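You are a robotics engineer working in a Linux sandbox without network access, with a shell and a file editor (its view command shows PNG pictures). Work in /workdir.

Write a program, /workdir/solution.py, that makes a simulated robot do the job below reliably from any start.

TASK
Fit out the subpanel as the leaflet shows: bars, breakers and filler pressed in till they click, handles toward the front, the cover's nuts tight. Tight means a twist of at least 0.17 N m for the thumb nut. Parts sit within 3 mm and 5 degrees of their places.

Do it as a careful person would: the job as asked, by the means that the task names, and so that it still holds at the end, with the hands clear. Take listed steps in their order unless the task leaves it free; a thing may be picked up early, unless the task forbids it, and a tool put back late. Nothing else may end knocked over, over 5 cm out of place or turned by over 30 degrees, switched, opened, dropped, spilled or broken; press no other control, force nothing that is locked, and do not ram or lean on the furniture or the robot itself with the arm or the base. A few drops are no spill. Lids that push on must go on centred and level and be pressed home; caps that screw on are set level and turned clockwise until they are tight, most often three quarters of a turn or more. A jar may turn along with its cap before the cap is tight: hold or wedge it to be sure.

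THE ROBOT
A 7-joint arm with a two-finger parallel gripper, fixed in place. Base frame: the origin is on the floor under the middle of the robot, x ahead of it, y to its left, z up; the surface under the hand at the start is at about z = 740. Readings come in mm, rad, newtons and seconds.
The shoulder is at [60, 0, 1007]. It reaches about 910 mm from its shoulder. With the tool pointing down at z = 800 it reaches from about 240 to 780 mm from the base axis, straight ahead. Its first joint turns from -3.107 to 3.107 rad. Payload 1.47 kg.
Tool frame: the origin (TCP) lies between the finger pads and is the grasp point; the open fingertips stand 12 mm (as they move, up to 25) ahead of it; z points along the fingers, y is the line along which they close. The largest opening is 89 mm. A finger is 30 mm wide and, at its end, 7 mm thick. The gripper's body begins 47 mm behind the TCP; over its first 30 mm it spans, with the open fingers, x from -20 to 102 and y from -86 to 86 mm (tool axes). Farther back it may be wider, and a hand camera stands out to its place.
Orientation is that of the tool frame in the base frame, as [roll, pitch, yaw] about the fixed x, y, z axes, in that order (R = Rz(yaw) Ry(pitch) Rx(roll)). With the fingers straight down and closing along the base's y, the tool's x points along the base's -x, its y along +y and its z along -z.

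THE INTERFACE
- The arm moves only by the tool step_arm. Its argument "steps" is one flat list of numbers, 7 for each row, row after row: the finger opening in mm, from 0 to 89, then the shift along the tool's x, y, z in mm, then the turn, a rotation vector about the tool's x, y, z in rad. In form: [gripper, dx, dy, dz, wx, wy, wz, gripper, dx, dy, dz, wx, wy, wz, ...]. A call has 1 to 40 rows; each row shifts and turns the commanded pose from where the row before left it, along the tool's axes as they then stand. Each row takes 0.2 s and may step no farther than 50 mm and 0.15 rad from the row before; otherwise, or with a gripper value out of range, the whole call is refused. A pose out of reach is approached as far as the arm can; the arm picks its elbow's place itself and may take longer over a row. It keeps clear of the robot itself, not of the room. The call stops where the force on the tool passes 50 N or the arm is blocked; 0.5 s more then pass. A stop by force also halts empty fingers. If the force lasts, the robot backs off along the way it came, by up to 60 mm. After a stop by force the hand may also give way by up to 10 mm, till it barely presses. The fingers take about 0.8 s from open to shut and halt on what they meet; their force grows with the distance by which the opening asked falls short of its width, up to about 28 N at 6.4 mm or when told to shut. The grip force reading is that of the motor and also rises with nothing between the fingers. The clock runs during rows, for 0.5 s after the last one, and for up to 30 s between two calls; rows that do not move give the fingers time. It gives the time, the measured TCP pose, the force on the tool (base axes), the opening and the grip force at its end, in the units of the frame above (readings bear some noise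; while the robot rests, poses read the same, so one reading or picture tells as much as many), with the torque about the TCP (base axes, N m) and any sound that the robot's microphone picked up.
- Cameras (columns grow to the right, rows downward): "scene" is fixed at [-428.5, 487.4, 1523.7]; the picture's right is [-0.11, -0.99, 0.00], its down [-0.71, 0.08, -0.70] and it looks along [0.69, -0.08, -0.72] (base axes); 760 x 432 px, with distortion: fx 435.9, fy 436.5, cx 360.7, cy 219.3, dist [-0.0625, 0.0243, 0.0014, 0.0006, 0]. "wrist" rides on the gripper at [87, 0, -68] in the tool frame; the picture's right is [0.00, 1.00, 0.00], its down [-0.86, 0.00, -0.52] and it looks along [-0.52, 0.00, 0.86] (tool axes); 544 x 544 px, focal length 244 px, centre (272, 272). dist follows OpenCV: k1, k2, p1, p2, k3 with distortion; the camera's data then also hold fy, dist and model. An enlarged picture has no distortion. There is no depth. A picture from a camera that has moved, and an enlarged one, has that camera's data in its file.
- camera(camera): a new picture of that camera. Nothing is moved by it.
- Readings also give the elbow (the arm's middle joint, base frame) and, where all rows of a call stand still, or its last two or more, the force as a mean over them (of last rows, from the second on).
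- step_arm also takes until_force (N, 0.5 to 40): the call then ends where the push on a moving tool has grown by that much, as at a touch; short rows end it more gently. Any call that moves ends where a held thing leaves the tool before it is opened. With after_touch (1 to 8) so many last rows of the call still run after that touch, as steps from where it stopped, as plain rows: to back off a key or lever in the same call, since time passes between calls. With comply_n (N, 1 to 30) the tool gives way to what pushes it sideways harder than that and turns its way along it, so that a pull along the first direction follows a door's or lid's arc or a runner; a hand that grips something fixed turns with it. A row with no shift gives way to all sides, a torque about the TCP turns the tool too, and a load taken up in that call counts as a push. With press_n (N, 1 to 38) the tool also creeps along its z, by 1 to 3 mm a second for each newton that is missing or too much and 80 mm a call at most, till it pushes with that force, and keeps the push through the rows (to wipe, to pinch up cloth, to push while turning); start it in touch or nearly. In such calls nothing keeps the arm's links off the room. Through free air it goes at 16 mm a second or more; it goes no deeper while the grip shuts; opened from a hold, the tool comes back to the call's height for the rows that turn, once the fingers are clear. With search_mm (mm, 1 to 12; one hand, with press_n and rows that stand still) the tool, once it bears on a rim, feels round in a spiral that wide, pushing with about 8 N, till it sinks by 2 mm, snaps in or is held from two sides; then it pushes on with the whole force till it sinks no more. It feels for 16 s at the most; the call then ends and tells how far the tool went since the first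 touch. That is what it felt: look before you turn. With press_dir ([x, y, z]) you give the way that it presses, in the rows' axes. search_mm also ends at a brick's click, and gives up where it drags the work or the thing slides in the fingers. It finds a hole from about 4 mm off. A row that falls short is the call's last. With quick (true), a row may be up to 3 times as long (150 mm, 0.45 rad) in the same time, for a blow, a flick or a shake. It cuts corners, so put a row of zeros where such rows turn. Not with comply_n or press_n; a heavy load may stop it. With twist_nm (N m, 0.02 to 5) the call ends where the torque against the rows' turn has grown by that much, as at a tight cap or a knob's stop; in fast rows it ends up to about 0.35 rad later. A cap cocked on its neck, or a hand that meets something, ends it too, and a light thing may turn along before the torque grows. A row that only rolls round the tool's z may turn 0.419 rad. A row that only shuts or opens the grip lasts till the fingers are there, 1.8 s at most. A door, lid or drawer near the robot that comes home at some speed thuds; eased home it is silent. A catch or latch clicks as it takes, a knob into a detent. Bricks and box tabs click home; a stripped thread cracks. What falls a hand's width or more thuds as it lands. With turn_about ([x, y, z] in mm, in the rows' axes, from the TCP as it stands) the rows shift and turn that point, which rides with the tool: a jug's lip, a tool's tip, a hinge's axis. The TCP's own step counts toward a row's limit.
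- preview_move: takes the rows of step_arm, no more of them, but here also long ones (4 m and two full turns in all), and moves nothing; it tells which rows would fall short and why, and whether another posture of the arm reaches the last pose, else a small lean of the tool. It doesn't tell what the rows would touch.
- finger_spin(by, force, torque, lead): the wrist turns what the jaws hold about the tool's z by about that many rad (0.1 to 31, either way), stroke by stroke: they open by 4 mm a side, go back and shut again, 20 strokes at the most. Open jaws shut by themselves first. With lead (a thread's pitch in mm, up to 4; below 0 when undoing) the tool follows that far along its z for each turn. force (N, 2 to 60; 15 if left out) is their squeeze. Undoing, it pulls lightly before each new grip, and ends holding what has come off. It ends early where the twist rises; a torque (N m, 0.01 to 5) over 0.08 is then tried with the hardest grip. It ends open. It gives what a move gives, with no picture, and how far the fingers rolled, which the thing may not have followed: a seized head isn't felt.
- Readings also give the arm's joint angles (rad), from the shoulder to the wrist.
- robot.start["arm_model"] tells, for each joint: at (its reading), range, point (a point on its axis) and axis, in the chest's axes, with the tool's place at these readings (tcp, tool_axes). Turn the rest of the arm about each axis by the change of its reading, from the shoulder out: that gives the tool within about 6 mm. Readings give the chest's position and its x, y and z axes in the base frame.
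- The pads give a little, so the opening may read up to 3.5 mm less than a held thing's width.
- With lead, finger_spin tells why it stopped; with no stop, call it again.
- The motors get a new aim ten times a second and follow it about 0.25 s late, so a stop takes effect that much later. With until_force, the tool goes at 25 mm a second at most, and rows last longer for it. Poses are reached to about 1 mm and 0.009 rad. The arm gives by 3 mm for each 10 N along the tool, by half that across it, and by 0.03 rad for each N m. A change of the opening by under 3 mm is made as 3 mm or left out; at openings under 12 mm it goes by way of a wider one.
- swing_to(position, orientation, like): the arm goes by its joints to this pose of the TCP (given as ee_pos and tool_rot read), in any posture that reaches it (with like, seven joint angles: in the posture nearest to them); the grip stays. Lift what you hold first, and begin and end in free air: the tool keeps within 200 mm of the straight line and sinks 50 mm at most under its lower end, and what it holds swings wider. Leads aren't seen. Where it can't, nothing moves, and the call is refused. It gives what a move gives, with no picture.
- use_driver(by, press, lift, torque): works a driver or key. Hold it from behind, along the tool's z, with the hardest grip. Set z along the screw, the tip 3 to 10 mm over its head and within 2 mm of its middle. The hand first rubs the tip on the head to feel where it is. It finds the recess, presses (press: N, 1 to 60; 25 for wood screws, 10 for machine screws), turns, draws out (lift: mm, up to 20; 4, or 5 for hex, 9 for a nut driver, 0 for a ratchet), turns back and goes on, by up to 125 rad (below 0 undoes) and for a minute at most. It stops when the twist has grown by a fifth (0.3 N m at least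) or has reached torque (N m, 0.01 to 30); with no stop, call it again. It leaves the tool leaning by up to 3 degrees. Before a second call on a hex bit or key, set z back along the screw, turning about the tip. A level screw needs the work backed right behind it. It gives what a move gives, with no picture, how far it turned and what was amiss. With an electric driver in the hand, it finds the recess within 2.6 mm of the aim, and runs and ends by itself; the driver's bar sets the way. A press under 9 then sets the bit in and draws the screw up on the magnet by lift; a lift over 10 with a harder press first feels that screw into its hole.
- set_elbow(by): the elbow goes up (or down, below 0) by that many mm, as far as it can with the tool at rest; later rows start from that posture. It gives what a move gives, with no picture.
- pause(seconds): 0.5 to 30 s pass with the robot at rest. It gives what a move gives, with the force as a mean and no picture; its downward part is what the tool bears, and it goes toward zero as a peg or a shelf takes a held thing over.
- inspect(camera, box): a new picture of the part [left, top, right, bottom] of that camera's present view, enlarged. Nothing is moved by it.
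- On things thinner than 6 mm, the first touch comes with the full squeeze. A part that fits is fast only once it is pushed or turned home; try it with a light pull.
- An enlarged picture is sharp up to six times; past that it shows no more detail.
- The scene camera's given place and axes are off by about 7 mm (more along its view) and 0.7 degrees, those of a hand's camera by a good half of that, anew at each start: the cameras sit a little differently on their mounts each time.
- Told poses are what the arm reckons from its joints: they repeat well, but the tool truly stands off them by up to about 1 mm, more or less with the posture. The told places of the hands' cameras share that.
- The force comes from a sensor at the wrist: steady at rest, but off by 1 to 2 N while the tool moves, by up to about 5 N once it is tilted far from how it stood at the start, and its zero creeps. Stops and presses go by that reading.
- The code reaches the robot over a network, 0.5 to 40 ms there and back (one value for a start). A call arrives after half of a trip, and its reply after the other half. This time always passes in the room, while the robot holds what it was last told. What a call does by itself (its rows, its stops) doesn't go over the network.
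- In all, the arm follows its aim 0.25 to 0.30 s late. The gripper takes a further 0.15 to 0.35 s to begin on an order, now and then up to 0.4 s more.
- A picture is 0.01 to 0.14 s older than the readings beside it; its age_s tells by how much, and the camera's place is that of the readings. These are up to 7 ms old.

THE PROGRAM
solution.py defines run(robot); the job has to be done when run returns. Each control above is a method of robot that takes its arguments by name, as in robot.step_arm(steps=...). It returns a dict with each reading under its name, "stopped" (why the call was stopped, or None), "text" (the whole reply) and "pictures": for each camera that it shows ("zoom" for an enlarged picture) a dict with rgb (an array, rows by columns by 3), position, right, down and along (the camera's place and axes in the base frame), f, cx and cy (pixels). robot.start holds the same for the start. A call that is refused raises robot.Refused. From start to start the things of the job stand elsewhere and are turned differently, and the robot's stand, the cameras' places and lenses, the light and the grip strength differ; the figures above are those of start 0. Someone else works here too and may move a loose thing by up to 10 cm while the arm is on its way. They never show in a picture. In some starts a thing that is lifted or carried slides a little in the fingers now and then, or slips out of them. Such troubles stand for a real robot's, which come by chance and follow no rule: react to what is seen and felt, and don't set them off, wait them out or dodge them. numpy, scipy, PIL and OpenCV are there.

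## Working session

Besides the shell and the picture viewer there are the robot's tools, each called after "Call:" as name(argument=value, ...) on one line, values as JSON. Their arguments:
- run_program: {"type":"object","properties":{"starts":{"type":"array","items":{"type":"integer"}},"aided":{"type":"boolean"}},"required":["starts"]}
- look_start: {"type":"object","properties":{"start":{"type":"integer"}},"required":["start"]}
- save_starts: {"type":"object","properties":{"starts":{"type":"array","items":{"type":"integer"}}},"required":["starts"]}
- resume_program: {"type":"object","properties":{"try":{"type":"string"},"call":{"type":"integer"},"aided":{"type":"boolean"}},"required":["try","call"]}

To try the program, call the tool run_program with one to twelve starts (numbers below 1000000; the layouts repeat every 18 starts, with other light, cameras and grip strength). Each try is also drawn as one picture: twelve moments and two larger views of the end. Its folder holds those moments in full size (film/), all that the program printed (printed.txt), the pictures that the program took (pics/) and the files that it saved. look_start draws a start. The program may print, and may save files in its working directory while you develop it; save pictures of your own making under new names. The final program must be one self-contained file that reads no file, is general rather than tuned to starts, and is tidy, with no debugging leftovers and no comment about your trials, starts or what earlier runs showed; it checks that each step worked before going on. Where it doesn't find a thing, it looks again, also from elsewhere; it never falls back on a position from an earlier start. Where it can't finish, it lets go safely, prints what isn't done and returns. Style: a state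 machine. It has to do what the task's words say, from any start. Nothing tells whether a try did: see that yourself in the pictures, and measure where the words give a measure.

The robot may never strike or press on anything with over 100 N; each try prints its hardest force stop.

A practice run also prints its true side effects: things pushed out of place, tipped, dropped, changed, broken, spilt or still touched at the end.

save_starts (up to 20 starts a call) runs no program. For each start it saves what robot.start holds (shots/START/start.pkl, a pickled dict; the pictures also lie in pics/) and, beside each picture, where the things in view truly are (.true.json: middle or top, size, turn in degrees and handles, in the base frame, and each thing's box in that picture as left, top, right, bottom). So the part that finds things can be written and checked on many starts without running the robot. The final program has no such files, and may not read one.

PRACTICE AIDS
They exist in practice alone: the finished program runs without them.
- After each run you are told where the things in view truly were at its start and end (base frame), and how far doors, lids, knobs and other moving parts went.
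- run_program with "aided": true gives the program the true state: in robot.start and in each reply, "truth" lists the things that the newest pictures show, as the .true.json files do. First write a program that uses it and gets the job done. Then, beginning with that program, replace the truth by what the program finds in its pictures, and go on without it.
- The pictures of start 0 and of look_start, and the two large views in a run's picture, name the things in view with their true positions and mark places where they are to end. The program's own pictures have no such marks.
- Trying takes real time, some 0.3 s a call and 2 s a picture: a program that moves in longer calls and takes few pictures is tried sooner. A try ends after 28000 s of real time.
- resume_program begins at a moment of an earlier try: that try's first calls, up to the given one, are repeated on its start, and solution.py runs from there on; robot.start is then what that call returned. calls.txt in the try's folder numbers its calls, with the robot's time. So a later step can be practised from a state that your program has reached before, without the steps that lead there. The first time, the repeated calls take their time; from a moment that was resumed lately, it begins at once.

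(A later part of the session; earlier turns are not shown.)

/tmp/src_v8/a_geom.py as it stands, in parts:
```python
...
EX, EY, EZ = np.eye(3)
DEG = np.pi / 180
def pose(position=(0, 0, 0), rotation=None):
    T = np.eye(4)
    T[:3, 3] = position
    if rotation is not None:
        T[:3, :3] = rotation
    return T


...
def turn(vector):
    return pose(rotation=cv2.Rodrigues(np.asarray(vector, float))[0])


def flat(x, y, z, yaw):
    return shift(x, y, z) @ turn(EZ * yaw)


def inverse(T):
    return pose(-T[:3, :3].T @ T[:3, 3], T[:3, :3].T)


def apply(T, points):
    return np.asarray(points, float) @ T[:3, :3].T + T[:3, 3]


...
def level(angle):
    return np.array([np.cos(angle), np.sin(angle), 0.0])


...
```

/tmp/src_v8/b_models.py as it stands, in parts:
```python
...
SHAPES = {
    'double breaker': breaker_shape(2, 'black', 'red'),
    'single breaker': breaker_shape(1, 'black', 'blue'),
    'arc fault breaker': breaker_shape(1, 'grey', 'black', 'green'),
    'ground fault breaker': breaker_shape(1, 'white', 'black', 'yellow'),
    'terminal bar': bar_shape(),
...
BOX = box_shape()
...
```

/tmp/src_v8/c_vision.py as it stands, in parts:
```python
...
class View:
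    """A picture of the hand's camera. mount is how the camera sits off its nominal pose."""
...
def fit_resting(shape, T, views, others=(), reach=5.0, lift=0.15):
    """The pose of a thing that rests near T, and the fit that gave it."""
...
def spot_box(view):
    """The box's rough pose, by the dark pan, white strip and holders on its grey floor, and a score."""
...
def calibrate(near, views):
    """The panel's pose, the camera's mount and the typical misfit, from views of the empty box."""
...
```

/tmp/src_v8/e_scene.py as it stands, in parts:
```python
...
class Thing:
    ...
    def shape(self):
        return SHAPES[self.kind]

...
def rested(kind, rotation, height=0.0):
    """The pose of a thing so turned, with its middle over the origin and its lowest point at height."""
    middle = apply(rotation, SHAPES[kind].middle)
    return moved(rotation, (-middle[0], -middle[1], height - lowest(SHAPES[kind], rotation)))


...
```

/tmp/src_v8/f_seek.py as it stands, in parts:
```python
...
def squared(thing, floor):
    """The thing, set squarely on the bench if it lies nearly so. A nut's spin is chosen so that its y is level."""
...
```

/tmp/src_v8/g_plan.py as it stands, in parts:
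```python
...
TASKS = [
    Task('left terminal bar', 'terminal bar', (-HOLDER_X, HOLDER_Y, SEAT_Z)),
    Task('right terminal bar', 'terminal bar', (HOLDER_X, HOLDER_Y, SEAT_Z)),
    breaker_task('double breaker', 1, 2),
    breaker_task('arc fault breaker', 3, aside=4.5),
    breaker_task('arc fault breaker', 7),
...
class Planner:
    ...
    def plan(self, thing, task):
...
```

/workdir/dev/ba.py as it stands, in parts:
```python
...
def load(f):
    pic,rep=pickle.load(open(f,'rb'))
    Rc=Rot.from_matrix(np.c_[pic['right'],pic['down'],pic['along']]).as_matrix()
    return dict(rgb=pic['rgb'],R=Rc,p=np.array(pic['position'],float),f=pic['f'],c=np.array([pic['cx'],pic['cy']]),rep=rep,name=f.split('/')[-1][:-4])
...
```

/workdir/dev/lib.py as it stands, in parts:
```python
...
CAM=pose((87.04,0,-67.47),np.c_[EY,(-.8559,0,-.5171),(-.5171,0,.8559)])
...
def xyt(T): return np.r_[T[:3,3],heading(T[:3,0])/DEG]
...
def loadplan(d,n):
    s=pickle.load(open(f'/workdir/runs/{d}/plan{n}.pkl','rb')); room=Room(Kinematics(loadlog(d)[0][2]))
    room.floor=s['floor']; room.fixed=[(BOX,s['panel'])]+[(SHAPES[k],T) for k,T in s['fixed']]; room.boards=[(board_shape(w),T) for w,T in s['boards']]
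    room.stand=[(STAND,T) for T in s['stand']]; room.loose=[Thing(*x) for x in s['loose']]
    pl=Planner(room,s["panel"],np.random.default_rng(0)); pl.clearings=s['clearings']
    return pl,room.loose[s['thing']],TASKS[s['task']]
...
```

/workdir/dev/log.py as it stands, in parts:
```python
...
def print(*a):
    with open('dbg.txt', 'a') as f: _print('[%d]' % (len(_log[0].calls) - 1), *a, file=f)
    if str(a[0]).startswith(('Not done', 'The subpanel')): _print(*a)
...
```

Call:
run_program(starts=[54,55,56,57,58,59,60,61])

```text
start 54: the program ran to its end; ended at 1405 s after 966 calls; force stops 0; side effects: none; picture: runs/032_start54/film.png
truly, at the start (base frame, mm): panel cover middle [74.0, 633.0, 769.0], turned -135.0 degrees; terminal bar middle [148.0, 359.0, 745.0], turned -155.0 degrees; terminal bar middle [234.0, 305.0, 745.0], turned -97.0 degrees; double breaker middle [624.0, 235.0, 765.0], turned 19.0 degrees; arc fault breaker middle [368.0, 241.0, 774.0], turned -63.0 degrees; single breaker middle [558.0, 291.0, 774.0], turned -34.0 degrees; ground fault breaker middle [522.0, 158.0, 774.0], turned -51.0 degrees; single breaker middle [429.0, 201.0, 774.0], turned -23.0 degrees; arc fault breaker middle [523.0, 390.0, 774.0], turned -58.0 degrees; filler plate middle [547.0, 104.0, 750.0], turned 153.0 degrees; thumb nut middle [292.0, 180.0, 747.0], turned 8.0 degrees; thumb nut middle [409.0, 114.0, 747.0], turned -67.0 degrees
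truly, at the end (base frame, mm): panel cover middle [304.0, 445.0, 821.0], turned -45.0 degrees; double breaker middle [269.0, 518.0, 796.0], turned -45.0 degrees; arc fault breaker middle [296.0, 491.0, 796.0], turned -45.0 degrees; single breaker middle [349.0, 437.0, 796.0], turned -45.0 degrees; ground fault breaker middle [331.0, 455.0, 796.0], turned -45.0 degrees; single breaker middle [313.0, 473.0, 796.0], turned -45.0 degrees; arc fault breaker middle [367.0, 419.0, 796.0], turned -45.0 degrees; filler plate middle [386.0, 400.0, 817.0], turned 135.0 degrees; thumb nut middle [210.0, 525.0, 819.0], turned 37.0 degrees; thumb nut middle [384.0, 351.0, 819.0], turned -46.0 degrees; subpanel leaflet middle [370.0, 777.0, 873.0], turned -44.0 degrees
Done: left terminal bar
Done: right terminal bar
Setback in take: the fingers did not close on the thing as they should
Done: double breaker in slot 1-2
Done: arc fault breaker in slot 3
Done: arc fault breaker in slot 7
Done: single breaker in slot 4
Done: ground fault breaker in slot 5
Done: single breaker in slot 6
Done: cover
Done: left thumb nut
Done: right thumb nut
Done: filler in slot 8
The subpanel is fitted out.

start 55: the program ran to its end; ended at 1356 s after 937 calls; force stops 0; side effects: none; picture: runs/032_start55/film.png
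truly, at the start (base frame, mm): panel cover middle [450.0, 295.0, 769.0], turned -180.0 degrees; terminal bar middle [297.0, 58.0, 745.0], turned 139.0 degrees; terminal bar middle [301.0, -91.0, 745.0], turned -19.0 degrees; double breaker middle [578.0, -372.0, 774.0], turned -68.0 degrees; arc fault breaker middle [392.0, -185.0, 774.0], turned -93.0 degrees; single breaker middle [462.0, -240.0, 774.0], turned -93.0 degrees; ground fault breaker middle [308.0, -377.0, 752.0], turned -45.0 degrees; single breaker middle [448.0, -318.0, 774.0], turned -90.0 degrees; arc fault breaker middle [581.0, -220.0, 752.0], turned -121.0 degrees; filler plate middle [474.0, -452.0, 750.0], turned -29.0 degrees; thumb nut middle [279.0, -208.0, 747.0], turned -79.0 degrees; thumb nut middle [288.0, -149.0, 747.0], turned -155.0 degrees
truly, at the end (base frame, mm): panel cover middle [480.0, 0.0, 821.0], turned -90.0 degrees; double breaker middle [506.0, 76.0, 796.0], turned -90.0 degrees; arc fault breaker middle [506.0, 38.0, 796.0], turned -90.0 degrees; single breaker middle [506.0, 13.0, 796.0], turned -90.0 degrees; ground fault breaker middle [506.0, -13.0, 796.0], turned -90.0 degrees; single breaker middle [506.0, -38.0, 796.0], turned -90.0 degrees; arc fault breaker middle [506.0, -63.0, 796.0], turned -90.0 degrees; filler plate middle [505.0, -90.0, 817.0], turned 90.0 degrees; thumb nut middle [470.0, -123.0, 819.0], turned -94.0 degrees; thumb nut middle [470.0, 123.0, 819.0], turned -94.0 degrees; subpanel leaflet middle [737.0, 148.0, 873.0], turned -97.0 degrees
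Done: left terminal bar
Done: right terminal bar
Done: double breaker in slot 1-2
Done: arc fault breaker in slot 3
Done: arc fault breaker in slot 7
Done: single breaker in slot 4
Done: ground fault breaker in slot 5
Done: single breaker in slot 6
Done: cover
Done: left thumb nut
Done: right thumb nut
Done: filler in slot 8
The subpanel is fitted out.

start 56: the program ran to its end; ended at 1391 s after 946 calls; force stops 0; side effects: none; picture: runs/032_start56/film.png
truly, at the start (base frame, mm): panel cover middle [110.0, 598.0, 769.0], turned -135.0 degrees; terminal bar middle [134.0, 394.0, 745.0], turned 135.0 degrees; terminal bar middle [315.0, 200.0, 745.0], turned 33.0 degrees; double breaker middle [653.0, 177.0, 774.0], turned -25.0 degrees; arc fault breaker middle [430.0, 191.0, 774.0], turned -46.0 degrees; single breaker middle [570.0, 233.0, 752.0], turned 9.0 degrees; ground fault breaker middle [585.0, 88.0, 774.0], turned -54.0 degrees; single breaker middle [506.0, 166.0, 774.0], turned -45.0 degrees; arc fault breaker middle [545.0, 359.0, 774.0], turned -10.0 degrees; filler plate middle [501.0, 67.0, 750.0], turned -132.0 degrees; thumb nut middle [267.0, 250.0, 747.0], turned -26.0 degrees; thumb nut middle [382.0, 73.0, 747.0], turned -33.0 degrees
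truly, at the end (base frame, mm): panel cover middle [339.0, 410.0, 821.0], turned -45.0 degrees; double breaker middle [304.0, 482.0, 796.0], turned -45.0 degrees; arc fault breaker middle [331.0, 455.0, 796.0], turned -45.0 degrees; single breaker middle [385.0, 402.0, 796.0], turned -45.0 degrees; ground fault breaker middle [367.0, 420.0, 796.0], turned -45.0 degrees; single breaker middle [349.0, 437.0, 796.0], turned -46.0 degrees; arc fault breaker middle [403.0, 384.0, 796.0], turned -45.0 degrees; filler plate middle [421.0, 365.0, 817.0], turned -45.0 degrees; thumb nut middle [245.0, 490.0, 819.0], turned 178.0 degrees; thumb nut middle [419.0, 316.0, 819.0], turned -10.0 degrees; subpanel leaflet middle [433.0, 710.0, 873.0], turned -48.0 degrees
Setback in take: the fingers did not close on the thing as they should
Done: left terminal bar
Done: right terminal bar
Done: double breaker in slot 1-2
Done: arc fault breaker in slot 3
Done: arc fault breaker in slot 7
Done: single breaker in slot 4
Done: ground fault breaker in slot 5
Done: single breaker in slot 6
Done: cover
Done: left thumb nut
Done: right thumb nut
Done: filler in slot 8
The subpanel is fitted out.

start 57: the program ran to its end; ended at 1437 s after 953 calls; force stops 0; side effects: none; picture: runs/032_start57/film.png
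truly, at the start (base frame, mm): panel cover middle [180.0, 527.0, 769.0], turned -135.0 degrees; terminal bar middle [241.0, 273.0, 745.0], turned -98.0 degrees; terminal bar middle [320.0, 207.0, 745.0], turned -84.0 degrees; double breaker middle [756.0, 148.0, 774.0], turned -48.0 degrees; arc fault breaker middle [490.0, 150.0, 774.0], turned -56.0 degrees; single breaker middle [680.0, 192.0, 752.0], turned 147.0 degrees; ground fault breaker middle [641.0, 15.0, 752.0], turned -147.0 degrees; single breaker middle [562.0, 83.0, 774.0], turned -48.0 degrees; arc fault breaker middle [586.0, 223.0, 774.0], turned -53.0 degrees; filler plate middle [518.0, -27.0, 750.0], turned -178.0 degrees; thumb nut middle [405.0, 55.0, 747.0], turned -59.0 degrees; thumb nut middle [542.0, 127.0, 747.0], turned -50.0 degrees
truly, at the end (base frame, mm): panel cover middle [410.0, 340.0, 821.0], turned -45.0 degrees; double breaker middle [375.0, 412.0, 796.0], turned -45.0 degrees; arc fault breaker middle [402.0, 385.0, 796.0], turned -45.0 degrees; single breaker middle [455.0, 331.0, 796.0], turned -45.0 degrees; ground fault breaker middle [437.0, 349.0, 796.0], turned -45.0 degrees; single breaker middle [420.0, 367.0, 796.0], turned -45.0 degrees; arc fault breaker middle [473.0, 313.0, 796.0], turned -45.0 degrees; filler plate middle [492.0, 295.0, 817.0], turned -45.0 degrees; thumb nut middle [316.0, 419.0, 819.0], turned -37.0 degrees; thumb nut middle [490.0, 245.0, 819.0], turned -52.0 degrees; subpanel leaflet middle [522.0, 635.0, 873.0], turned -40.0 degrees
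Done: left terminal bar
Done: right terminal bar
Done: double breaker in slot 1-2
Done: arc fault breaker in slot 3
Done: arc fault breaker in slot 7
Done: single breaker in slot 4
Done: ground fault breaker in slot 5
Done: single breaker in slot 6
Done: cover
Done: left thumb nut
Done: right thumb nut
Done: filler in slot 8
The subpanel is fitted out.

start 58: the program ran to its end; ended at 3801 s after 2357 calls; force stops 0; side effects: none; picture: runs/032_start58/film.png
truly, at the start (base frame, mm): panel cover middle [145.0, 704.0, 769.0], turned -135.0 degrees; terminal bar middle [155.0, 447.0, 749.0], turned -50.0 degrees; terminal bar middle [302.0, 376.0, 749.0], turned -58.0 degrees; double breaker middle [699.0, 260.0, 774.0], turned -60.0 degrees; arc fault breaker middle [441.0, 304.0, 774.0], turned -62.0 degrees; single breaker middle [675.0, 389.0, 752.0], turned 46.0 degrees; ground fault breaker middle [590.0, 223.0, 774.0], turned -45.0 degrees; single breaker middle [553.0, 290.0, 752.0], turned 22.0 degrees; arc fault breaker middle [580.0, 429.0, 774.0], turned -54.0 degrees; filler plate middle [641.0, 186.0, 750.0], turned -57.0 degrees; thumb nut middle [360.0, 236.0, 747.0], turned -102.0 degrees; thumb nut middle [473.0, 242.0, 747.0], turned -28.0 degrees
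truly, at the end (base frame, mm): panel cover middle [374.0, 515.0, 821.0], turned -45.0 degrees; double breaker middle [339.0, 588.0, 796.0], turned -45.0 degrees; arc fault breaker middle [366.0, 562.0, 796.0], turned -45.0 degrees; single breaker middle [420.0, 508.0, 796.0], turned -45.0 degrees; ground fault breaker middle [402.0, 526.0, 796.0], turned -45.0 degrees; single breaker middle [384.0, 544.0, 796.0], turned -45.0 degrees; arc fault breaker middle [438.0, 490.0, 796.0], turned -45.0 degrees; filler plate middle [477.0, 265.0, 750.0], turned 166.0 degrees; thumb nut middle [281.0, 596.0, 819.0], turned -61.0 degrees; thumb nut middle [455.0, 422.0, 819.0], turned -44.0 degrees
Setback in take: the fingers did not close on the thing as they should
Done: left terminal bar
Done: right terminal bar
Done: double breaker in slot 1-2
Done: arc fault breaker in slot 3
Done: arc fault breaker in slot 7
Setback in carry: the thing slipped out of the fingers
Done: single breaker in slot 4
Done: ground fault breaker in slot 5
Setback in lift: the thing slipped out of the fingers
Done: single breaker in slot 6
Done: cover
Done: left thumb nut
Done: right thumb nut
Setback in carry: the thing slipped out of the fingers
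Setback in plan: the filler plate has been moved too often
Setback in plan: the filler plate has been moved too often
Setback in plan: the filler plate has been moved too often
Setback in plan: the filler plate has been moved too often
Setback in plan: the filler plate has been moved too often
Setback in plan: the filler plate has been moved too often
Setback in plan: the filler plate has been moved too often
Setback in plan: the filler plate has been moved too often
Setback in plan: the filler plate has been moved too often
Setback in plan: the filler plate has been moved too often
Setback in plan: the filler plate has been moved too often
Setback in plan: the filler plate has been moved too often
Not done: filler in slot 8

start 59: the program ran to its end; ended at 1254 s after 839 calls; force stops 0; side effects: none; picture: runs/032_start59/film.png
truly, at the start (base frame, mm): panel cover middle [180.0, 527.0, 769.0], turned -135.0 degrees; terminal bar middle [255.0, 231.0, 749.0], turned -35.0 degrees; terminal bar middle [358.0, 162.0, 745.0], turned -23.0 degrees; double breaker middle [713.0, 118.0, 774.0], turned -43.0 degrees; arc fault breaker middle [502.0, 139.0, 774.0], turned -74.0 degrees; single breaker middle [594.0, 251.0, 774.0], turned -43.0 degrees; ground fault breaker middle [656.0, 46.0, 752.0], turned 159.0 degrees; single breaker middle [564.0, 93.0, 774.0], turned -23.0 degrees; arc fault breaker middle [600.0, 188.0, 774.0], turned -49.0 degrees; filler plate middle [602.0, -47.0, 750.0], turned 56.0 degrees; thumb nut middle [426.0, 116.0, 747.0], turned -50.0 degrees; thumb nut middle [473.0, 48.0, 747.0], turned -18.0 degrees
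truly, at the end (base frame, mm): panel cover middle [410.0, 339.0, 821.0], turned -45.0 degrees; double breaker middle [375.0, 412.0, 796.0], turned -45.0 degrees; arc fault breaker middle [402.0, 385.0, 796.0], turned -45.0 degrees; single breaker middle [455.0, 331.0, 796.0], turned -45.0 degrees; ground fault breaker middle [437.0, 349.0, 796.0], turned -45.0 degrees; single breaker middle [420.0, 367.0, 796.0], turned -45.0 degrees; arc fault breaker middle [473.0, 313.0, 796.0], turned -45.0 degrees; filler plate middle [492.0, 294.0, 817.0], turned 135.0 degrees; thumb nut middle [316.0, 419.0, 819.0], turned 58.0 degrees; thumb nut middle [490.0, 245.0, 819.0], turned -31.0 degrees; subpanel leaflet middle [478.0, 670.0, 873.0], turned -39.0 degrees
Done: left terminal bar
Done: right terminal bar
Done: double breaker in slot 1-2
Done: arc fault breaker in slot 3
Done: arc fault breaker in slot 7
Done: single breaker in slot 4
Done: ground fault breaker in slot 5
Done: single breaker in slot 6
Done: cover
Done: left thumb nut
Done: right thumb nut
Done: filler in slot 8
The subpanel is fitted out.

start 60: the program ran to its end; ended at 1436 s after 964 calls; force stops 0; side effects: none; picture: runs/032_start60/film.png
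truly, at the start (base frame, mm): panel cover middle [251.0, 598.0, 769.0], turned -135.0 degrees; terminal bar middle [313.0, 332.0, 749.0], turned -34.0 degrees; terminal bar middle [453.0, 199.0, 745.0], turned 13.0 degrees; double breaker middle [825.0, 217.0, 765.0], turned 120.0 degrees; arc fault breaker middle [607.0, 223.0, 774.0], turned -24.0 degrees; single breaker middle [772.0, 269.0, 774.0], turned -54.0 degrees; ground fault breaker middle [746.0, 146.0, 774.0], turned -24.0 degrees; single breaker middle [707.0, 183.0, 774.0], turned -48.0 degrees; arc fault breaker middle [699.0, 341.0, 774.0], turned -59.0 degrees; filler plate middle [688.0, 89.0, 750.0], turned 30.0 degrees; thumb nut middle [505.0, 151.0, 747.0], turned -30.0 degrees; thumb nut middle [591.0, 133.0, 747.0], turned -71.0 degrees
truly, at the end (base frame, mm): panel cover middle [480.0, 411.0, 821.0], turned -45.0 degrees; double breaker middle [445.0, 482.0, 796.0], turned -45.0 degrees; arc fault breaker middle [472.0, 455.0, 796.0], turned -45.0 degrees; single breaker middle [526.0, 402.0, 796.0], turned -45.0 degrees; ground fault breaker middle [508.0, 420.0, 796.0], turned -45.0 degrees; single breaker middle [490.0, 437.0, 796.0], turned -45.0 degrees; arc fault breaker middle [544.0, 384.0, 796.0], turned -45.0 degrees; filler plate middle [562.0, 365.0, 817.0], turned 135.0 degrees; thumb nut middle [387.0, 490.0, 819.0], turned -36.0 degrees; thumb nut middle [561.0, 316.0, 819.0], turned -46.0 degrees; subpanel leaflet middle [539.0, 732.0, 873.0], turned -55.0 degrees
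Done: left terminal bar
Done: right terminal bar
Done: double breaker in slot 1-2
Done: arc fault breaker in slot 3
Done: arc fault breaker in slot 7
Done: single breaker in slot 4
Done: ground fault breaker in slot 5
Done: single breaker in slot 6
Done: cover
Done: left thumb nut
Done: right thumb nut
Done: filler in slot 8
The subpanel is fitted out.

start 61: the program ran to its end; ended at 891 s after 616 calls; force stops 0; side effects: none; picture: runs/032_start61/film.png
truly, at the start (base frame, mm): panel cover middle [191.0, 584.0, 769.0], turned 34.0 degrees; terminal bar middle [271.0, 284.0, 745.0], turned -100.0 degrees; terminal bar middle [405.0, 185.0, 749.0], turned -53.0 degrees; double breaker middle [735.0, 44.0, 765.0], turned -149.0 degrees; arc fault breaker middle [558.0, 177.0, 774.0], turned -56.0 degrees; single breaker middle [705.0, 222.0, 774.0], turned -53.0 degrees; ground fault breaker middle [620.0, 13.0, 774.0], turned -64.0 degrees; single breaker middle [634.0, 155.0, 774.0], turned -18.0 degrees; arc fault breaker middle [640.0, 285.0, 774.0], turned -67.0 degrees; filler plate middle [355.0, 254.0, 750.0], turned 128.0 degrees; thumb nut middle [453.0, 130.0, 747.0], turned -33.0 degrees; thumb nut middle [497.0, 108.0, 747.0], turned -14.0 degrees
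truly, at the end (base frame, mm): panel cover middle [191.0, 584.0, 769.0], turned 34.0 degrees; terminal bar middle [271.0, 284.0, 745.0], turned -100.0 degrees; terminal bar middle [359.0, 348.0, 760.0], turned 132.0 degrees; double breaker middle [735.0, 44.0, 765.0], turned -149.0 degrees; arc fault breaker middle [558.0, 177.0, 774.0], turned -56.0 degrees; single breaker middle [705.0, 222.0, 774.0], turned -53.0 degrees; ground fault breaker middle [620.0, 13.0, 774.0], turned -64.0 degrees; single breaker middle [634.0, 155.0, 774.0], turned -18.0 degrees; arc fault breaker middle [640.0, 285.0, 774.0], turned -67.0 degrees; filler plate middle [355.0, 254.0, 750.0], turned 128.0 degrees; thumb nut middle [453.0, 130.0, 747.0], turned -33.0 degrees; thumb nut middle [497.0, 108.0, 747.0], turned -14.0 degrees; subpanel leaflet middle [553.0, 690.0, 873.0], turned -36.0 degrees
Setback in carry: the thing slipped out of the fingers
Setback in plan: there is no way to take the terminal bar
Setback in plan: there is no way to take the terminal bar
Setback in plan: there is no way to take the terminal bar
Setback in plan: there is no way to take the terminal bar
Setback in plan: there is no way to take the terminal bar
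Setback in plan: there is no way to take the terminal bar
Setback in plan: there is no way to take the terminal bar
Setback in plan: there is no way to take the terminal bar
Setback in plan: there is no way to take the terminal bar
Setback in plan: there is no way to take the terminal bar
Setback in plan: there is no way to take the terminal bar
Setback in plan: there is no way to take the terminal bar
Not done: left terminal bar, right terminal bar, double breaker in slot 1-2, arc fault breaker in slot 3, arc fault breaker in slot 7, single breaker in slot 4, ground fault breaker in slot 5, single breaker in slot 6, cover, left thumb nut, right thumb nut, filler in slot 8
```

View /workdir/runs/032_start61/film.png

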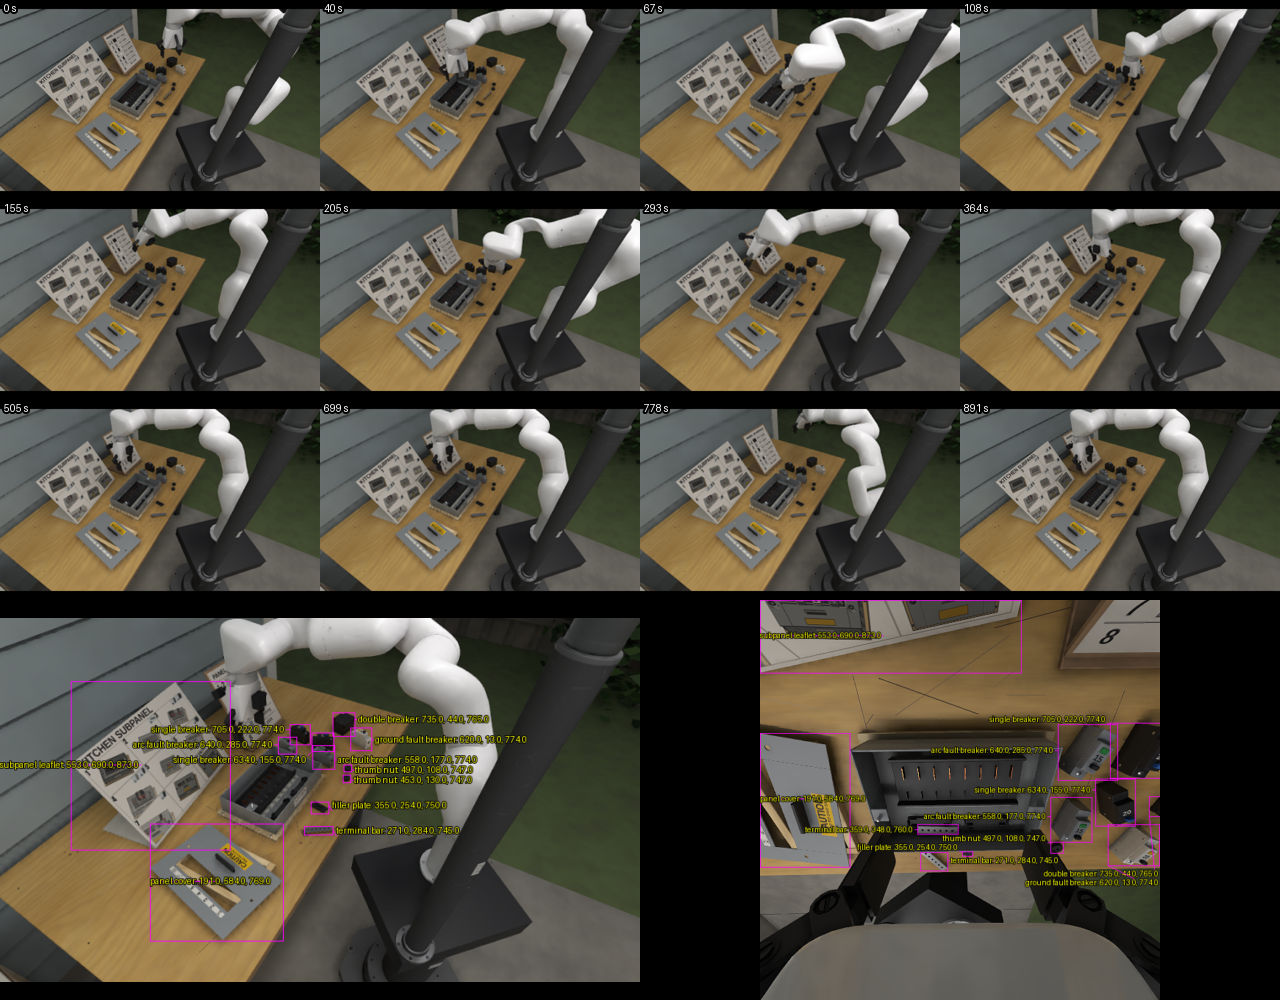

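```bash
cd /workdir; ls runs/032_start61; ls runs/032_start61/pics | head -70 | tr '\n' ' '; sed -n 78,145p runs/032_start61/calls.txt | cut -c1-110; cat runs/032_start61/pics/$(ls runs/032_start61/pics | grep json | sed -n 30p)
```

```text
calls.txt
film
film.png
pics
printed.txt
solution.py
000_scene.json 000_scene.png 000_wrist.json 000_wrist.png 005_wrist.json 005_wrist.png 008_wrist.json 008_wrist.png 012_zoom.json 012_zoom.png 015_zoom.json 015_zoom.png 019_zoom.json 019_zoom.png 022_zoom.json 022_zoom.png 026_zoom.json 026_zoom.png 029_zoom.json 029_zoom.png 033_zoom.json 033_zoom.png 036_zoom.json 036_zoom.png 040_zoom.json 040_zoom.png 045_zoom.json 045_zoom.png 048_zoom.json 048_zoom.png 052_zoom.json 052_zoom.png 055_zoom.json 055_zoom.png 060_wrist.json 060_wrist.png 064_wrist.json 064_wrist.png 067_wrist.json 067_wrist.png 071_wrist.json 071_wrist.png 074_wrist.json 074_wrist.png 078_wrist.json 078_wrist.png 081_wrist.json 081_wrist.png 085_wrist.json 085_wrist.png 088_wrist.json 088_wrist.png 093_wrist.json 093_wrist.png 097_wrist.json 097_wrist.png 100_zoom.json 100_zoom.png 123_wrist.json 123_wrist.png 127_wrist.json 127_wrist.png 130_wrist.json 130_wrist.png 133_wrist.json 133_wrist.png 137_wrist.json 137_wrist.png 140_wrist.json 140_wrist.png 78 98.3 s pause
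79 98.4 s camera
80 102.0 s swing_to
81 103.1 s pause
82 103.1 s camera
83 105.8 s swing_to
84 106.8 s pause
85 106.8 s inspect
86 108.5 s step_arm
87 112.5 s step_arm
88 113.3 s step_arm
89 114.0 s step_arm
90 114.8 s step_arm
91 115.5 s step_arm
92 116.3 s step_arm
93 117.7 s step_arm
94 119.0 s step_arm
95 120.5 s step_arm
96 121.5 s step_arm
97 122.6 s step_arm
98 126.3 s swing_to
99 127.2 s step_arm
100 131.1 s step_arm
101 132.8 s step_arm
102 135.0 s swing_to
103 136.0 s pause
104 136.1 s camera
105 138.6 s swing_to
106 139.6 s pause
107 139.6 s camera
108 141.6 s swing_to
109 142.6 s pause
110 142.6 s camera
111 144.6 s swing_to
112 145.6 s pause
113 145.6 s camera
114 147.0 s swing_to
115 148.1 s pause
116 148.1 s camera
117 149.6 s swing_to
118 150.7 s pause
119 150.7 s camera
120 153.0 s swing_to
121 154.0 s pause
122 154.1 s camera
123 155.1 s swing_to
124 156.1 s pause
125 156.2 s camera
126 157.4 s swing_to
127 158.5 s pause
128 158.5 s camera
129 163.5 s step_arm
130 166.1 s swing_to
131 167.1 s pause
132 167.1 s inspect
133 169.4 s swing_to
134 170.4 s pause
135 170.4 s inspect
136 175.7 s swing_to
137 176.7 s pause
138 176.7 s inspect
139 179.2 s swing_to
140 180.2 s pause
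141 180.2 s inspect
142 184.6 s step_arm
143 194.2 s step_arm
144 195.0 s step_arm
145 197.6 s swing_to
{"position": [211.3, 642.8, 1110.5], "right": [0.9737, -0.2276, 0.0016], "down": [-0.2276, -0.9737, 0.001], "along": [0.0014, -0.0014, -1.0], "f": 244.4, "cx": 272.0, "cy": 272.0, "age_s": 0.05}
```

```bash
cd /workdir; ls runs/032_start61/pics | grep zoom.png | tr '\n' ' '; python - <<'EOF'
import cv2,glob,numpy as np
fs=sorted(glob.glob('/workdir/runs/032_start61/pics/*zoom.png'))[14:18]
ims=[cv2.resize(cv2.imread(f),(600,600)) for f in fs]
im=np.vstack([np.hstack(ims[:2]),np.hstack(ims[2:])]); cv2.imwrite('/tmp/m.png',(255*(im/255.)**.7).astype(np.uint8))
EOF
```

```text
012_zoom.png 015_zoom.png 019_zoom.png 022_zoom.png 026_zoom.png 029_zoom.png 033_zoom.png 036_zoom.png 040_zoom.png 045_zoom.png 048_zoom.png 052_zoom.png 055_zoom.png 100_zoom.png 155_zoom.png 158_zoom.png 162_zoom.png 165_zoom.png 203_zoom.png 206_zoom.png 210_zoom.png 213_zoom.png 250_zoom.png 253_zoom.png 256_zoom.png 260_zoom.png 296_zoom.png 299_zoom.png 303_zoom.png 306_zoom.png 342_zoom.png 345_zoom.png 349_zoom.png 352_zoom.png 388_zoom.png 391_zoom.png 394_zoom.png 397_zoom.png 433_zoom.png 436_zoom.png 439_zoom.png 442_zoom.png 478_zoom.png 481_zoom.png 484_zoom.png 487_zoom.png 523_zoom.png 526_zoom.png 529_zoom.png 532_zoom.png 567_zoom.png 571_zoom.png 574_zoom.png 577_zoom.png 612_zoom.png 615_zoom.png 618_zoom.png 621_zoom.png 656_zoom.png 660_zoom.png 663_zoom.png 666_zoom.png 
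```

View /tmp/m.png

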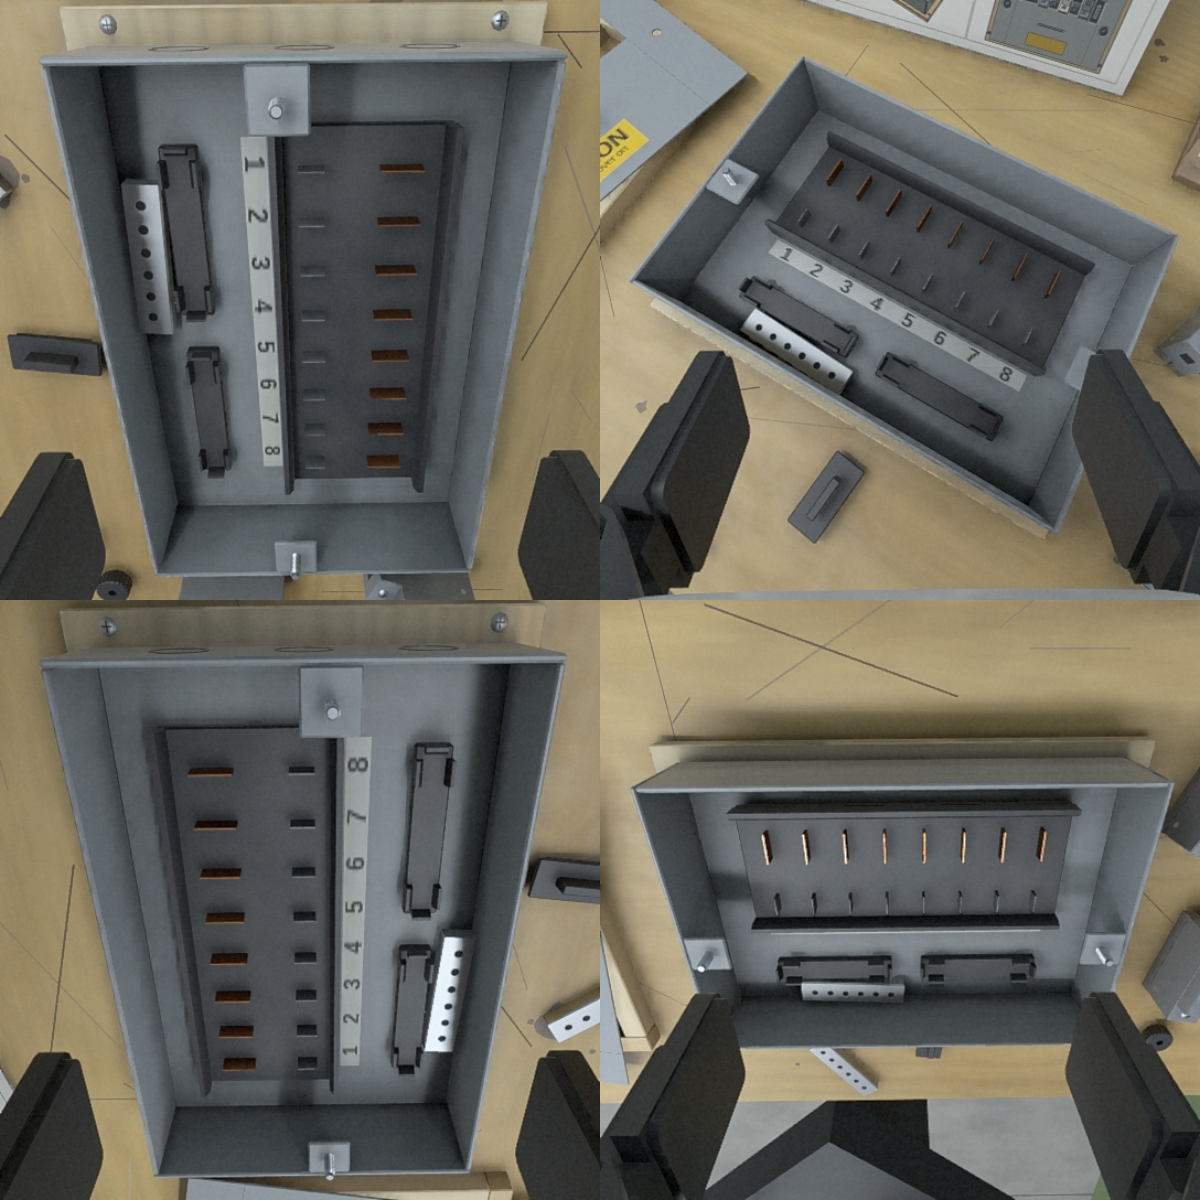

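```bash
cd /workdir; python - <<'EOF'
import cv2,glob,numpy as np,json,os
fs=sorted(glob.glob('/workdir/runs/032_start58/pics/*zoom.png'),key=lambda f:int(os.path.basename(f).split('_')[0]))
print(len(fs),[os.path.basename(f)[:-9] for f in fs][-110:])
EOF
grep -c . runs/032_start58/calls.txt; ls runs/032_start58/film
```

```text
206 ['1175', '1198', '1222', '1251', '1279', '1308', '1331', '1356', '1379', '1404', '1432', '1457', '1485', '1515', '1540', '1569', '1592', '1616', '1645', '1673', '1703', '1728', '1784', '1787', '1790', '1793', '1796', '1799', '1802', '1805', '1846', '1849', '1852', '1855', '1858', '1861', '1864', '1867', '1909', '1912', '1915', '1918', '1921', '1924', '1927', '1930', '1971', '1974', '1977', '1980', '1983', '1986', '1989', '1992', '2034', '2037', '2040', '2043', '2046', '2049', '2052', '2055', '2096', '2099', '2102', '2105', '2108', '2111', '2114', '2117', '2158', '2161', '2164', '2167', '2171', '2174', '2177', '2180', '2221', '2224', '2227', '2230', '2233', '2236', '2239', '2242', '2283', '2286', '2289', '2292', '2295', '2298', '2301', '2304', '2346', '2349', '2352', '2355', '2358', '2361', '2364', '2367', '2408', '2411', '2414', '2417', '2420', '2423', '2426', '2429']
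2356
00_0s.png
01_70s.png
02_164s.png
03_335s.png
04_640s.png
05_879s.png
06_1336s.png
07_1850s.png
08_2396s.png
09_2817s.png
10_3287s.png
11_3801s.png
```

```bash
cd /workdir; python - <<'EOF'
import cv2,glob,numpy as np,json,os
fs=sorted(glob.glob('/workdir/runs/032_start58/pics/*.png'),key=lambda f:int(os.path.basename(f).split('_')[0]))
n=lambda f:int(os.path.basename(f).split('_')[0])
print([os.path.basename(f)[:-4] for f in fs if 1040<n(f)<1260])
sel=[f for f in fs if 'zoom' in f and 1060<n(f)<1410][-16:]
ims=[]
for f in sel:
    im=cv2.resize(cv2.imread(f),(300,300)); im=(255*(im/255.)**.55).astype(np.uint8); cv2.putText(im,str(n(f)),(5,20),0,.7,(0,0,255),2); ims.append(im)
cv2.imwrite('/tmp/m.png',np.vstack([np.hstack(ims[i:i+4]) for i in range(0,16,4)]))
EOF
```

```text
['1057_zoom', '1060_zoom', '1063_zoom', '1066_zoom', '1070_wrist', '1074_wrist', '1077_zoom', '1091_wrist', '1094_wrist', '1097_wrist', '1100_wrist', '1103_wrist', '1106_wrist', '1109_wrist', '1112_wrist', '1115_wrist', '1119_zoom', '1122_zoom', '1125_zoom', '1128_zoom', '1131_zoom', '1134_zoom', '1138_zoom', '1141_zoom', '1145_wrist', '1148_wrist', '1151_zoom', '1168_wrist', '1171_wrist', '1175_zoom', '1192_wrist', '1195_wrist', '1198_zoom', '1216_wrist', '1219_wrist', '1222_zoom', '1244_wrist', '1247_wrist', '1251_zoom']
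```

View /tmp/m.png

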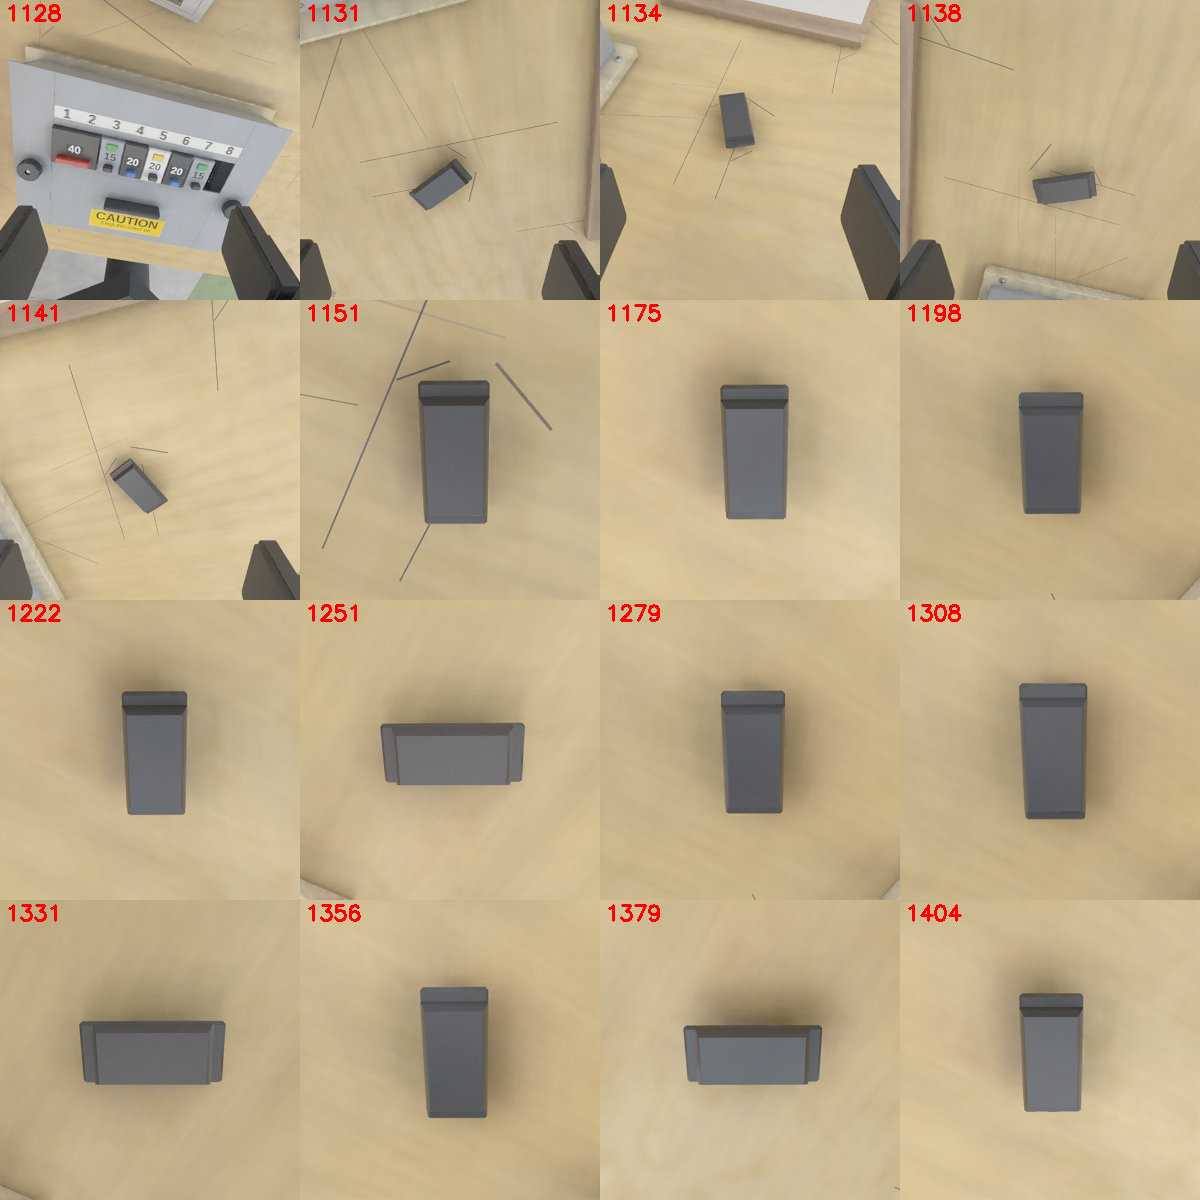

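Call:
save_starts(starts=[58,61])

```text
shots/58: start.pkl, pics/000_scene.true.json, pics/000_wrist.true.json
shots/61: start.pkl, pics/000_scene.true.json, pics/000_wrist.true.json
```

```bash
cd /workdir; cat > dev/refpics.py <<'EOF'
"""refpics.py RUN: makes ref0.pkl and a stub log.pkl for a run without a dev log (needs shots/START/start.pkl)"""
exec(open('/workdir/dev/lib.py').read())
d=sys.argv[1]; s=int(d.split('start')[1])
def picview(f,mount=np.eye(4)):
    p=json.load(open(f[:-4]+'.json')); p['rgb']=cv2.imread(f)[:,:,::-1]
    told=pose(p['position'],Rotation.from_matrix(np.c_[p['right'],p['down'],p['along']]).as_matrix())
    return View(p,told@inverse(CAM),89,mount)
n=lambda f:int(os.path.basename(f).split('_')[0])
fs=sorted(glob.glob(f'/workdir/runs/{d}/pics/*.png'),key=n)
Z=[f for f in fs if 'zoom' in f][:9]; W=[f for f in fs if 'wrist' in f and n(f)<n(Z[0])][-1]
B=[picview(f) for f in Z]
T=spot_box(picview(W))[0]; T=fit_resting(BOX,T,B[:1],reach=14,lift=10)[0]
P,M,e=calibrate(T,B); print(xyt(P),M[:3,3],e)
pickle.dump((P,M),open(f'/workdir/runs/{d}/ref0.pkl','wb'))
start=pickle.load(open(f'/workdir/shots/{s}/start.pkl','rb')); start['pictures']={}
pickle.dump([('start',{},start)],open(f'/workdir/runs/{d}/log.pkl','wb'))
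open(f'/workdir/runs/{d}/dbg.txt','w').write('[0] Done:\n'*12)
EOF
echo ok
```

```text
ok
```

```bash
cd /workdir; python dev/refpics.py 032_start58; python dev/refpics.py 032_start61; ls runs/031_start40/plan*.pkl | tr '\n' ' '; sed -n '1010,1075p' runs/032_start58/calls.txt | awk '{printf "%s:%s ", $1,$4}'
cat > dev/rests.py <<'EOF'
"""Follows the planner's moves from every stable rest of each kind, with ideal toppling."""
exec(open('/workdir/dev/lib.py').read())
def com(shape):
    v=np.array([p.hull.volume for p in shape.pieces]); c=np.array([p.corners.mean(0) for p in shape.pieces]); return v@c/v.sum()
def solid_corners(kind):
    c=SHAPES[kind].corners.copy()
    if kind=='filler plate': c[c[:,2]<0.1,:2]*=(9.8/11.5,19.8/21.5)
    return c
def topple(kind,T):
    c=solid_corners(kind)-com(SHAPES[kind]); R=T[:3,:3]
    h=lambda R:-(c@R[2]).min()
    for step in (0.02,0.004,0.001):
        while True:
            opts=[turn(level(a)*step)[:3,:3]@R for a in np.arange(0,360,7.5)*DEG]; b=min(opts,key=h)
            if h(b)>h(R)-1e-5: break
            R=b
    return R
def stable(kind):
    rng=np.random.default_rng(0); ups=[]; c=solid_corners(kind)-com(SHAPES[kind])
    hull=ConvexHull(c)
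    for e in np.unique(hull.equations.round(4),axis=0):
        p=-e[:3]*e[3]
        if (hull.equations[:,:3]@p+hull.equations[:,3]).max()<1e-2:
            u=-e[:3]
            if kind=='thumb nut' and any(abs(u[2]-w[2])<0.02 for w in ups): continue
            ups.append(u)
    return ups
def follow(pl,task,up,yaw,spot):
    kind=task.kind; R=Rotation.align_vectors([EZ],[up])[0].as_matrix()
    th=squared(Thing(kind,flat(*apply(pl.panel,spot)[:2],pl.room.floor,yaw)@rested(kind,pose(rotation=R))),pl.room.floor)
    pl.room.loose=[th]; out=[]
    for i in range(7):
        m=pl.plan(th,task)
        if not m: return out+['STUCK']
        if m.rest is None: return out+['ok']
        R=topple(kind,m.goal); mid=apply(m.goal,th.shape.middle)
        th.pose=squared(Thing(kind,flat(*mid[:2],pl.room.floor,0)@rested(kind,pose(rotation=R))),pl.room.floor).pose
        out.append((round(np.degrees(np.arccos(m.goal[2,2].clip(-1,1)))),round(np.degrees(np.arccos(th.pose[2,2].clip(-1,1))))))
    return out+['LOOP']
if __name__=='__main__':
    f=sorted(glob.glob(f'/workdir/runs/{sys.argv[1]}/plan*.pkl'),key=lambda f:int(f.split('plan')[-1][:-4]))[-1]
    pl,_,_=loadplan(sys.argv[1],int(f.split('plan')[-1][:-4])); pl.room.fixed=pl.room.fixed[:1]
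    for i in map(int,sys.argv[2:]):
        task=TASKS[i]
        for up in stable(task.kind):
            t=time.time(); print(task.kind,up.round(2),[follow(pl,task,up,y,(300,-60,0)) for y in (0.3,2.0)],round(time.time()-t),flush=True)
EOF
timeout 560 python dev/rests.py 031_start40 11 9 0
```

```text
[375.019 514.433 740.049 -44.963] [3.377 3.631 2.354] 0.5926939146581036
[445.888 373.814 740.363 -45.037] [-0.41   0.656 -8.743] 0.612482636587345
runs/031_start40/plan1022.pkl runs/031_start40/plan103.pkl runs/031_start40/plan1065.pkl runs/031_start40/plan1163.pkl runs/031_start40/plan1208.pkl runs/031_start40/plan1304.pkl runs/031_start40/plan157.pkl runs/031_start40/plan196.pkl runs/031_start40/plan250.pkl runs/031_start40/plan292.pkl runs/031_start40/plan321.pkl runs/031_start40/plan348.pkl runs/031_start40/plan407.pkl runs/031_start40/plan460.pkl runs/031_start40/plan485.pkl runs/031_start40/plan533.pkl runs/031_start40/plan584.pkl runs/031_start40/plan636.pkl runs/031_start40/plan685.pkl runs/031_start40/plan728.pkl runs/031_start40/plan788.pkl runs/031_start40/plan79.pkl runs/031_start40/plan828.pkl runs/031_start40/plan881.pkl runs/031_start40/plan913.pkl runs/031_start40/plan973.pkl 1010:swing_to 1011:pause 1012:inspect 1013:step_arm 1014:step_arm 1015:step_arm 1016:step_arm 1017:step_arm 1018:step_arm 1019:step_arm 1020:swing_to 1021:step_arm 1022:step_arm 1023:step_arm 1024:swing_to 1025:pause 1026:camera 1027:swing_to 1028:pause 1029:camera 1030:swing_to 1031:pause 1032:camera 1033:swing_to 1034:pause 1035:camera 1036:swing_to 1037:pause 1038:camera 1039:swing_to 1040:pause 1041:camera 1042:swing_to 1043:pause 1044:camera 1045:swing_to 1046:pause 1047:camera 1048:swing_to 1049:pause 1050:camera 1051:step_arm 1052:swing_to 1053:pause 1054:inspect 1055:swing_to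 1056:pause 1057:inspect 1058:swing_to 1059:pause 1060:inspect 1061:swing_to 1062:pause 1063:inspect 1064:swing_to 1065:pause 1066:inspect 1067:swing_to 1068:pause 1069:inspect 1070:swing_to 1071:pause 1072:inspect 1073:swing_to 1074:pause 1075:inspect filler plate [1. 0. 0.] [[(28, 0), 'ok'], [(28, 0), 'ok']] 1
filler plate [ 0.92 -0.    0.4 ] [[(15, 0), 'ok'], [(0, 0), 'ok']] 2
filler plate [ 0.81  0.   -0.59] [[(126, 126), (126, 126), (126, 126), (126, 126), (126, 126), (126, 126), (126, 126), 'LOOP'], [(126, 126), (126, 126), (126, 126), (126, 126), (126, 126), (126, 126), (126, 126), 'LOOP']] 19
filler plate [-0.  1. -0.] [[(38, 0), 'ok'], [(21, 0), 'ok']] 2
filler plate [-0.    0.72 -0.7 ] [[(38, 0), 'ok'], [(38, 0), 'ok']] 1
filler plate [0. 0. 1.] [['ok'], ['ok']] 0
filler plate [-0. -0. -1.] [[(180, 180), (180, 180), (180, 180), (180, 180), (180, 180), (180, 180), (180, 180), 'LOOP'], ['STUCK']] 141
filler plate [ 0.   -0.72 -0.7 ] [[(38, 0), 'ok'], [(38, 0), 'ok']] 1
filler plate [ 0. -1.  0.] [[(38, 0), 'ok'], [(38, 0), 'ok']] 2
filler plate [-0.81  0.   -0.59] [[(126, 126), (126, 126), (126, 126), (126, 126), (126, 126), (126, 126), (126, 126), 'LOOP'], [(126, 126), (126, 126), (126, 126), (126, 126), (126, 126), (126, 126), (126, 126), 'LOOP']] 21
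filler plate [-0.92 -0.    0.4 ] [[(28, 0), 'ok'], [(15, 0), 'ok']] 2
filler plate [-1.  0. -0.] [[(28, 0), 'ok'], [(28, 0), 'ok']] 1
thumb nut [0.98 0.2  0.  ] [[(33, 0), 'ok'], [(18, 0), 'ok']] 2
thumb nut [0.65 0.18 0.74] [[(0, 0), 'ok'], [(0, 0), 'ok']] 2
thumb nut [0. 0. 1.] [['ok'], ['ok']] 0
thumb nut [-0. -0. -1.] [[(99, 90), (18, 0), 'ok'], [(99, 90), (18, 0), 'ok']] 5
terminal bar [1. 0. 0.] [[(23, 0), 'ok'], [(23, 0), 'ok']] 1
terminal bar [-0.  1. -0.] [[(9, 0), 'ok'], [(16, 0), 'ok']] 1
terminal bar [0. 0. 1.] [['ok'], ['ok']] 0
terminal bar [ 0.  0. -1.] [[(123, 90), (9, 0), 'ok'], [(123, 90), (16, 0), 'ok']] 3
terminal bar [-0. -1.  0.] [[(9, 0), 'ok'], [(16, 0), 'ok']] 1
terminal bar [-1.  0.  0.] [[(23, 0), 'ok'], [(23, 0), 'ok']] 2
```

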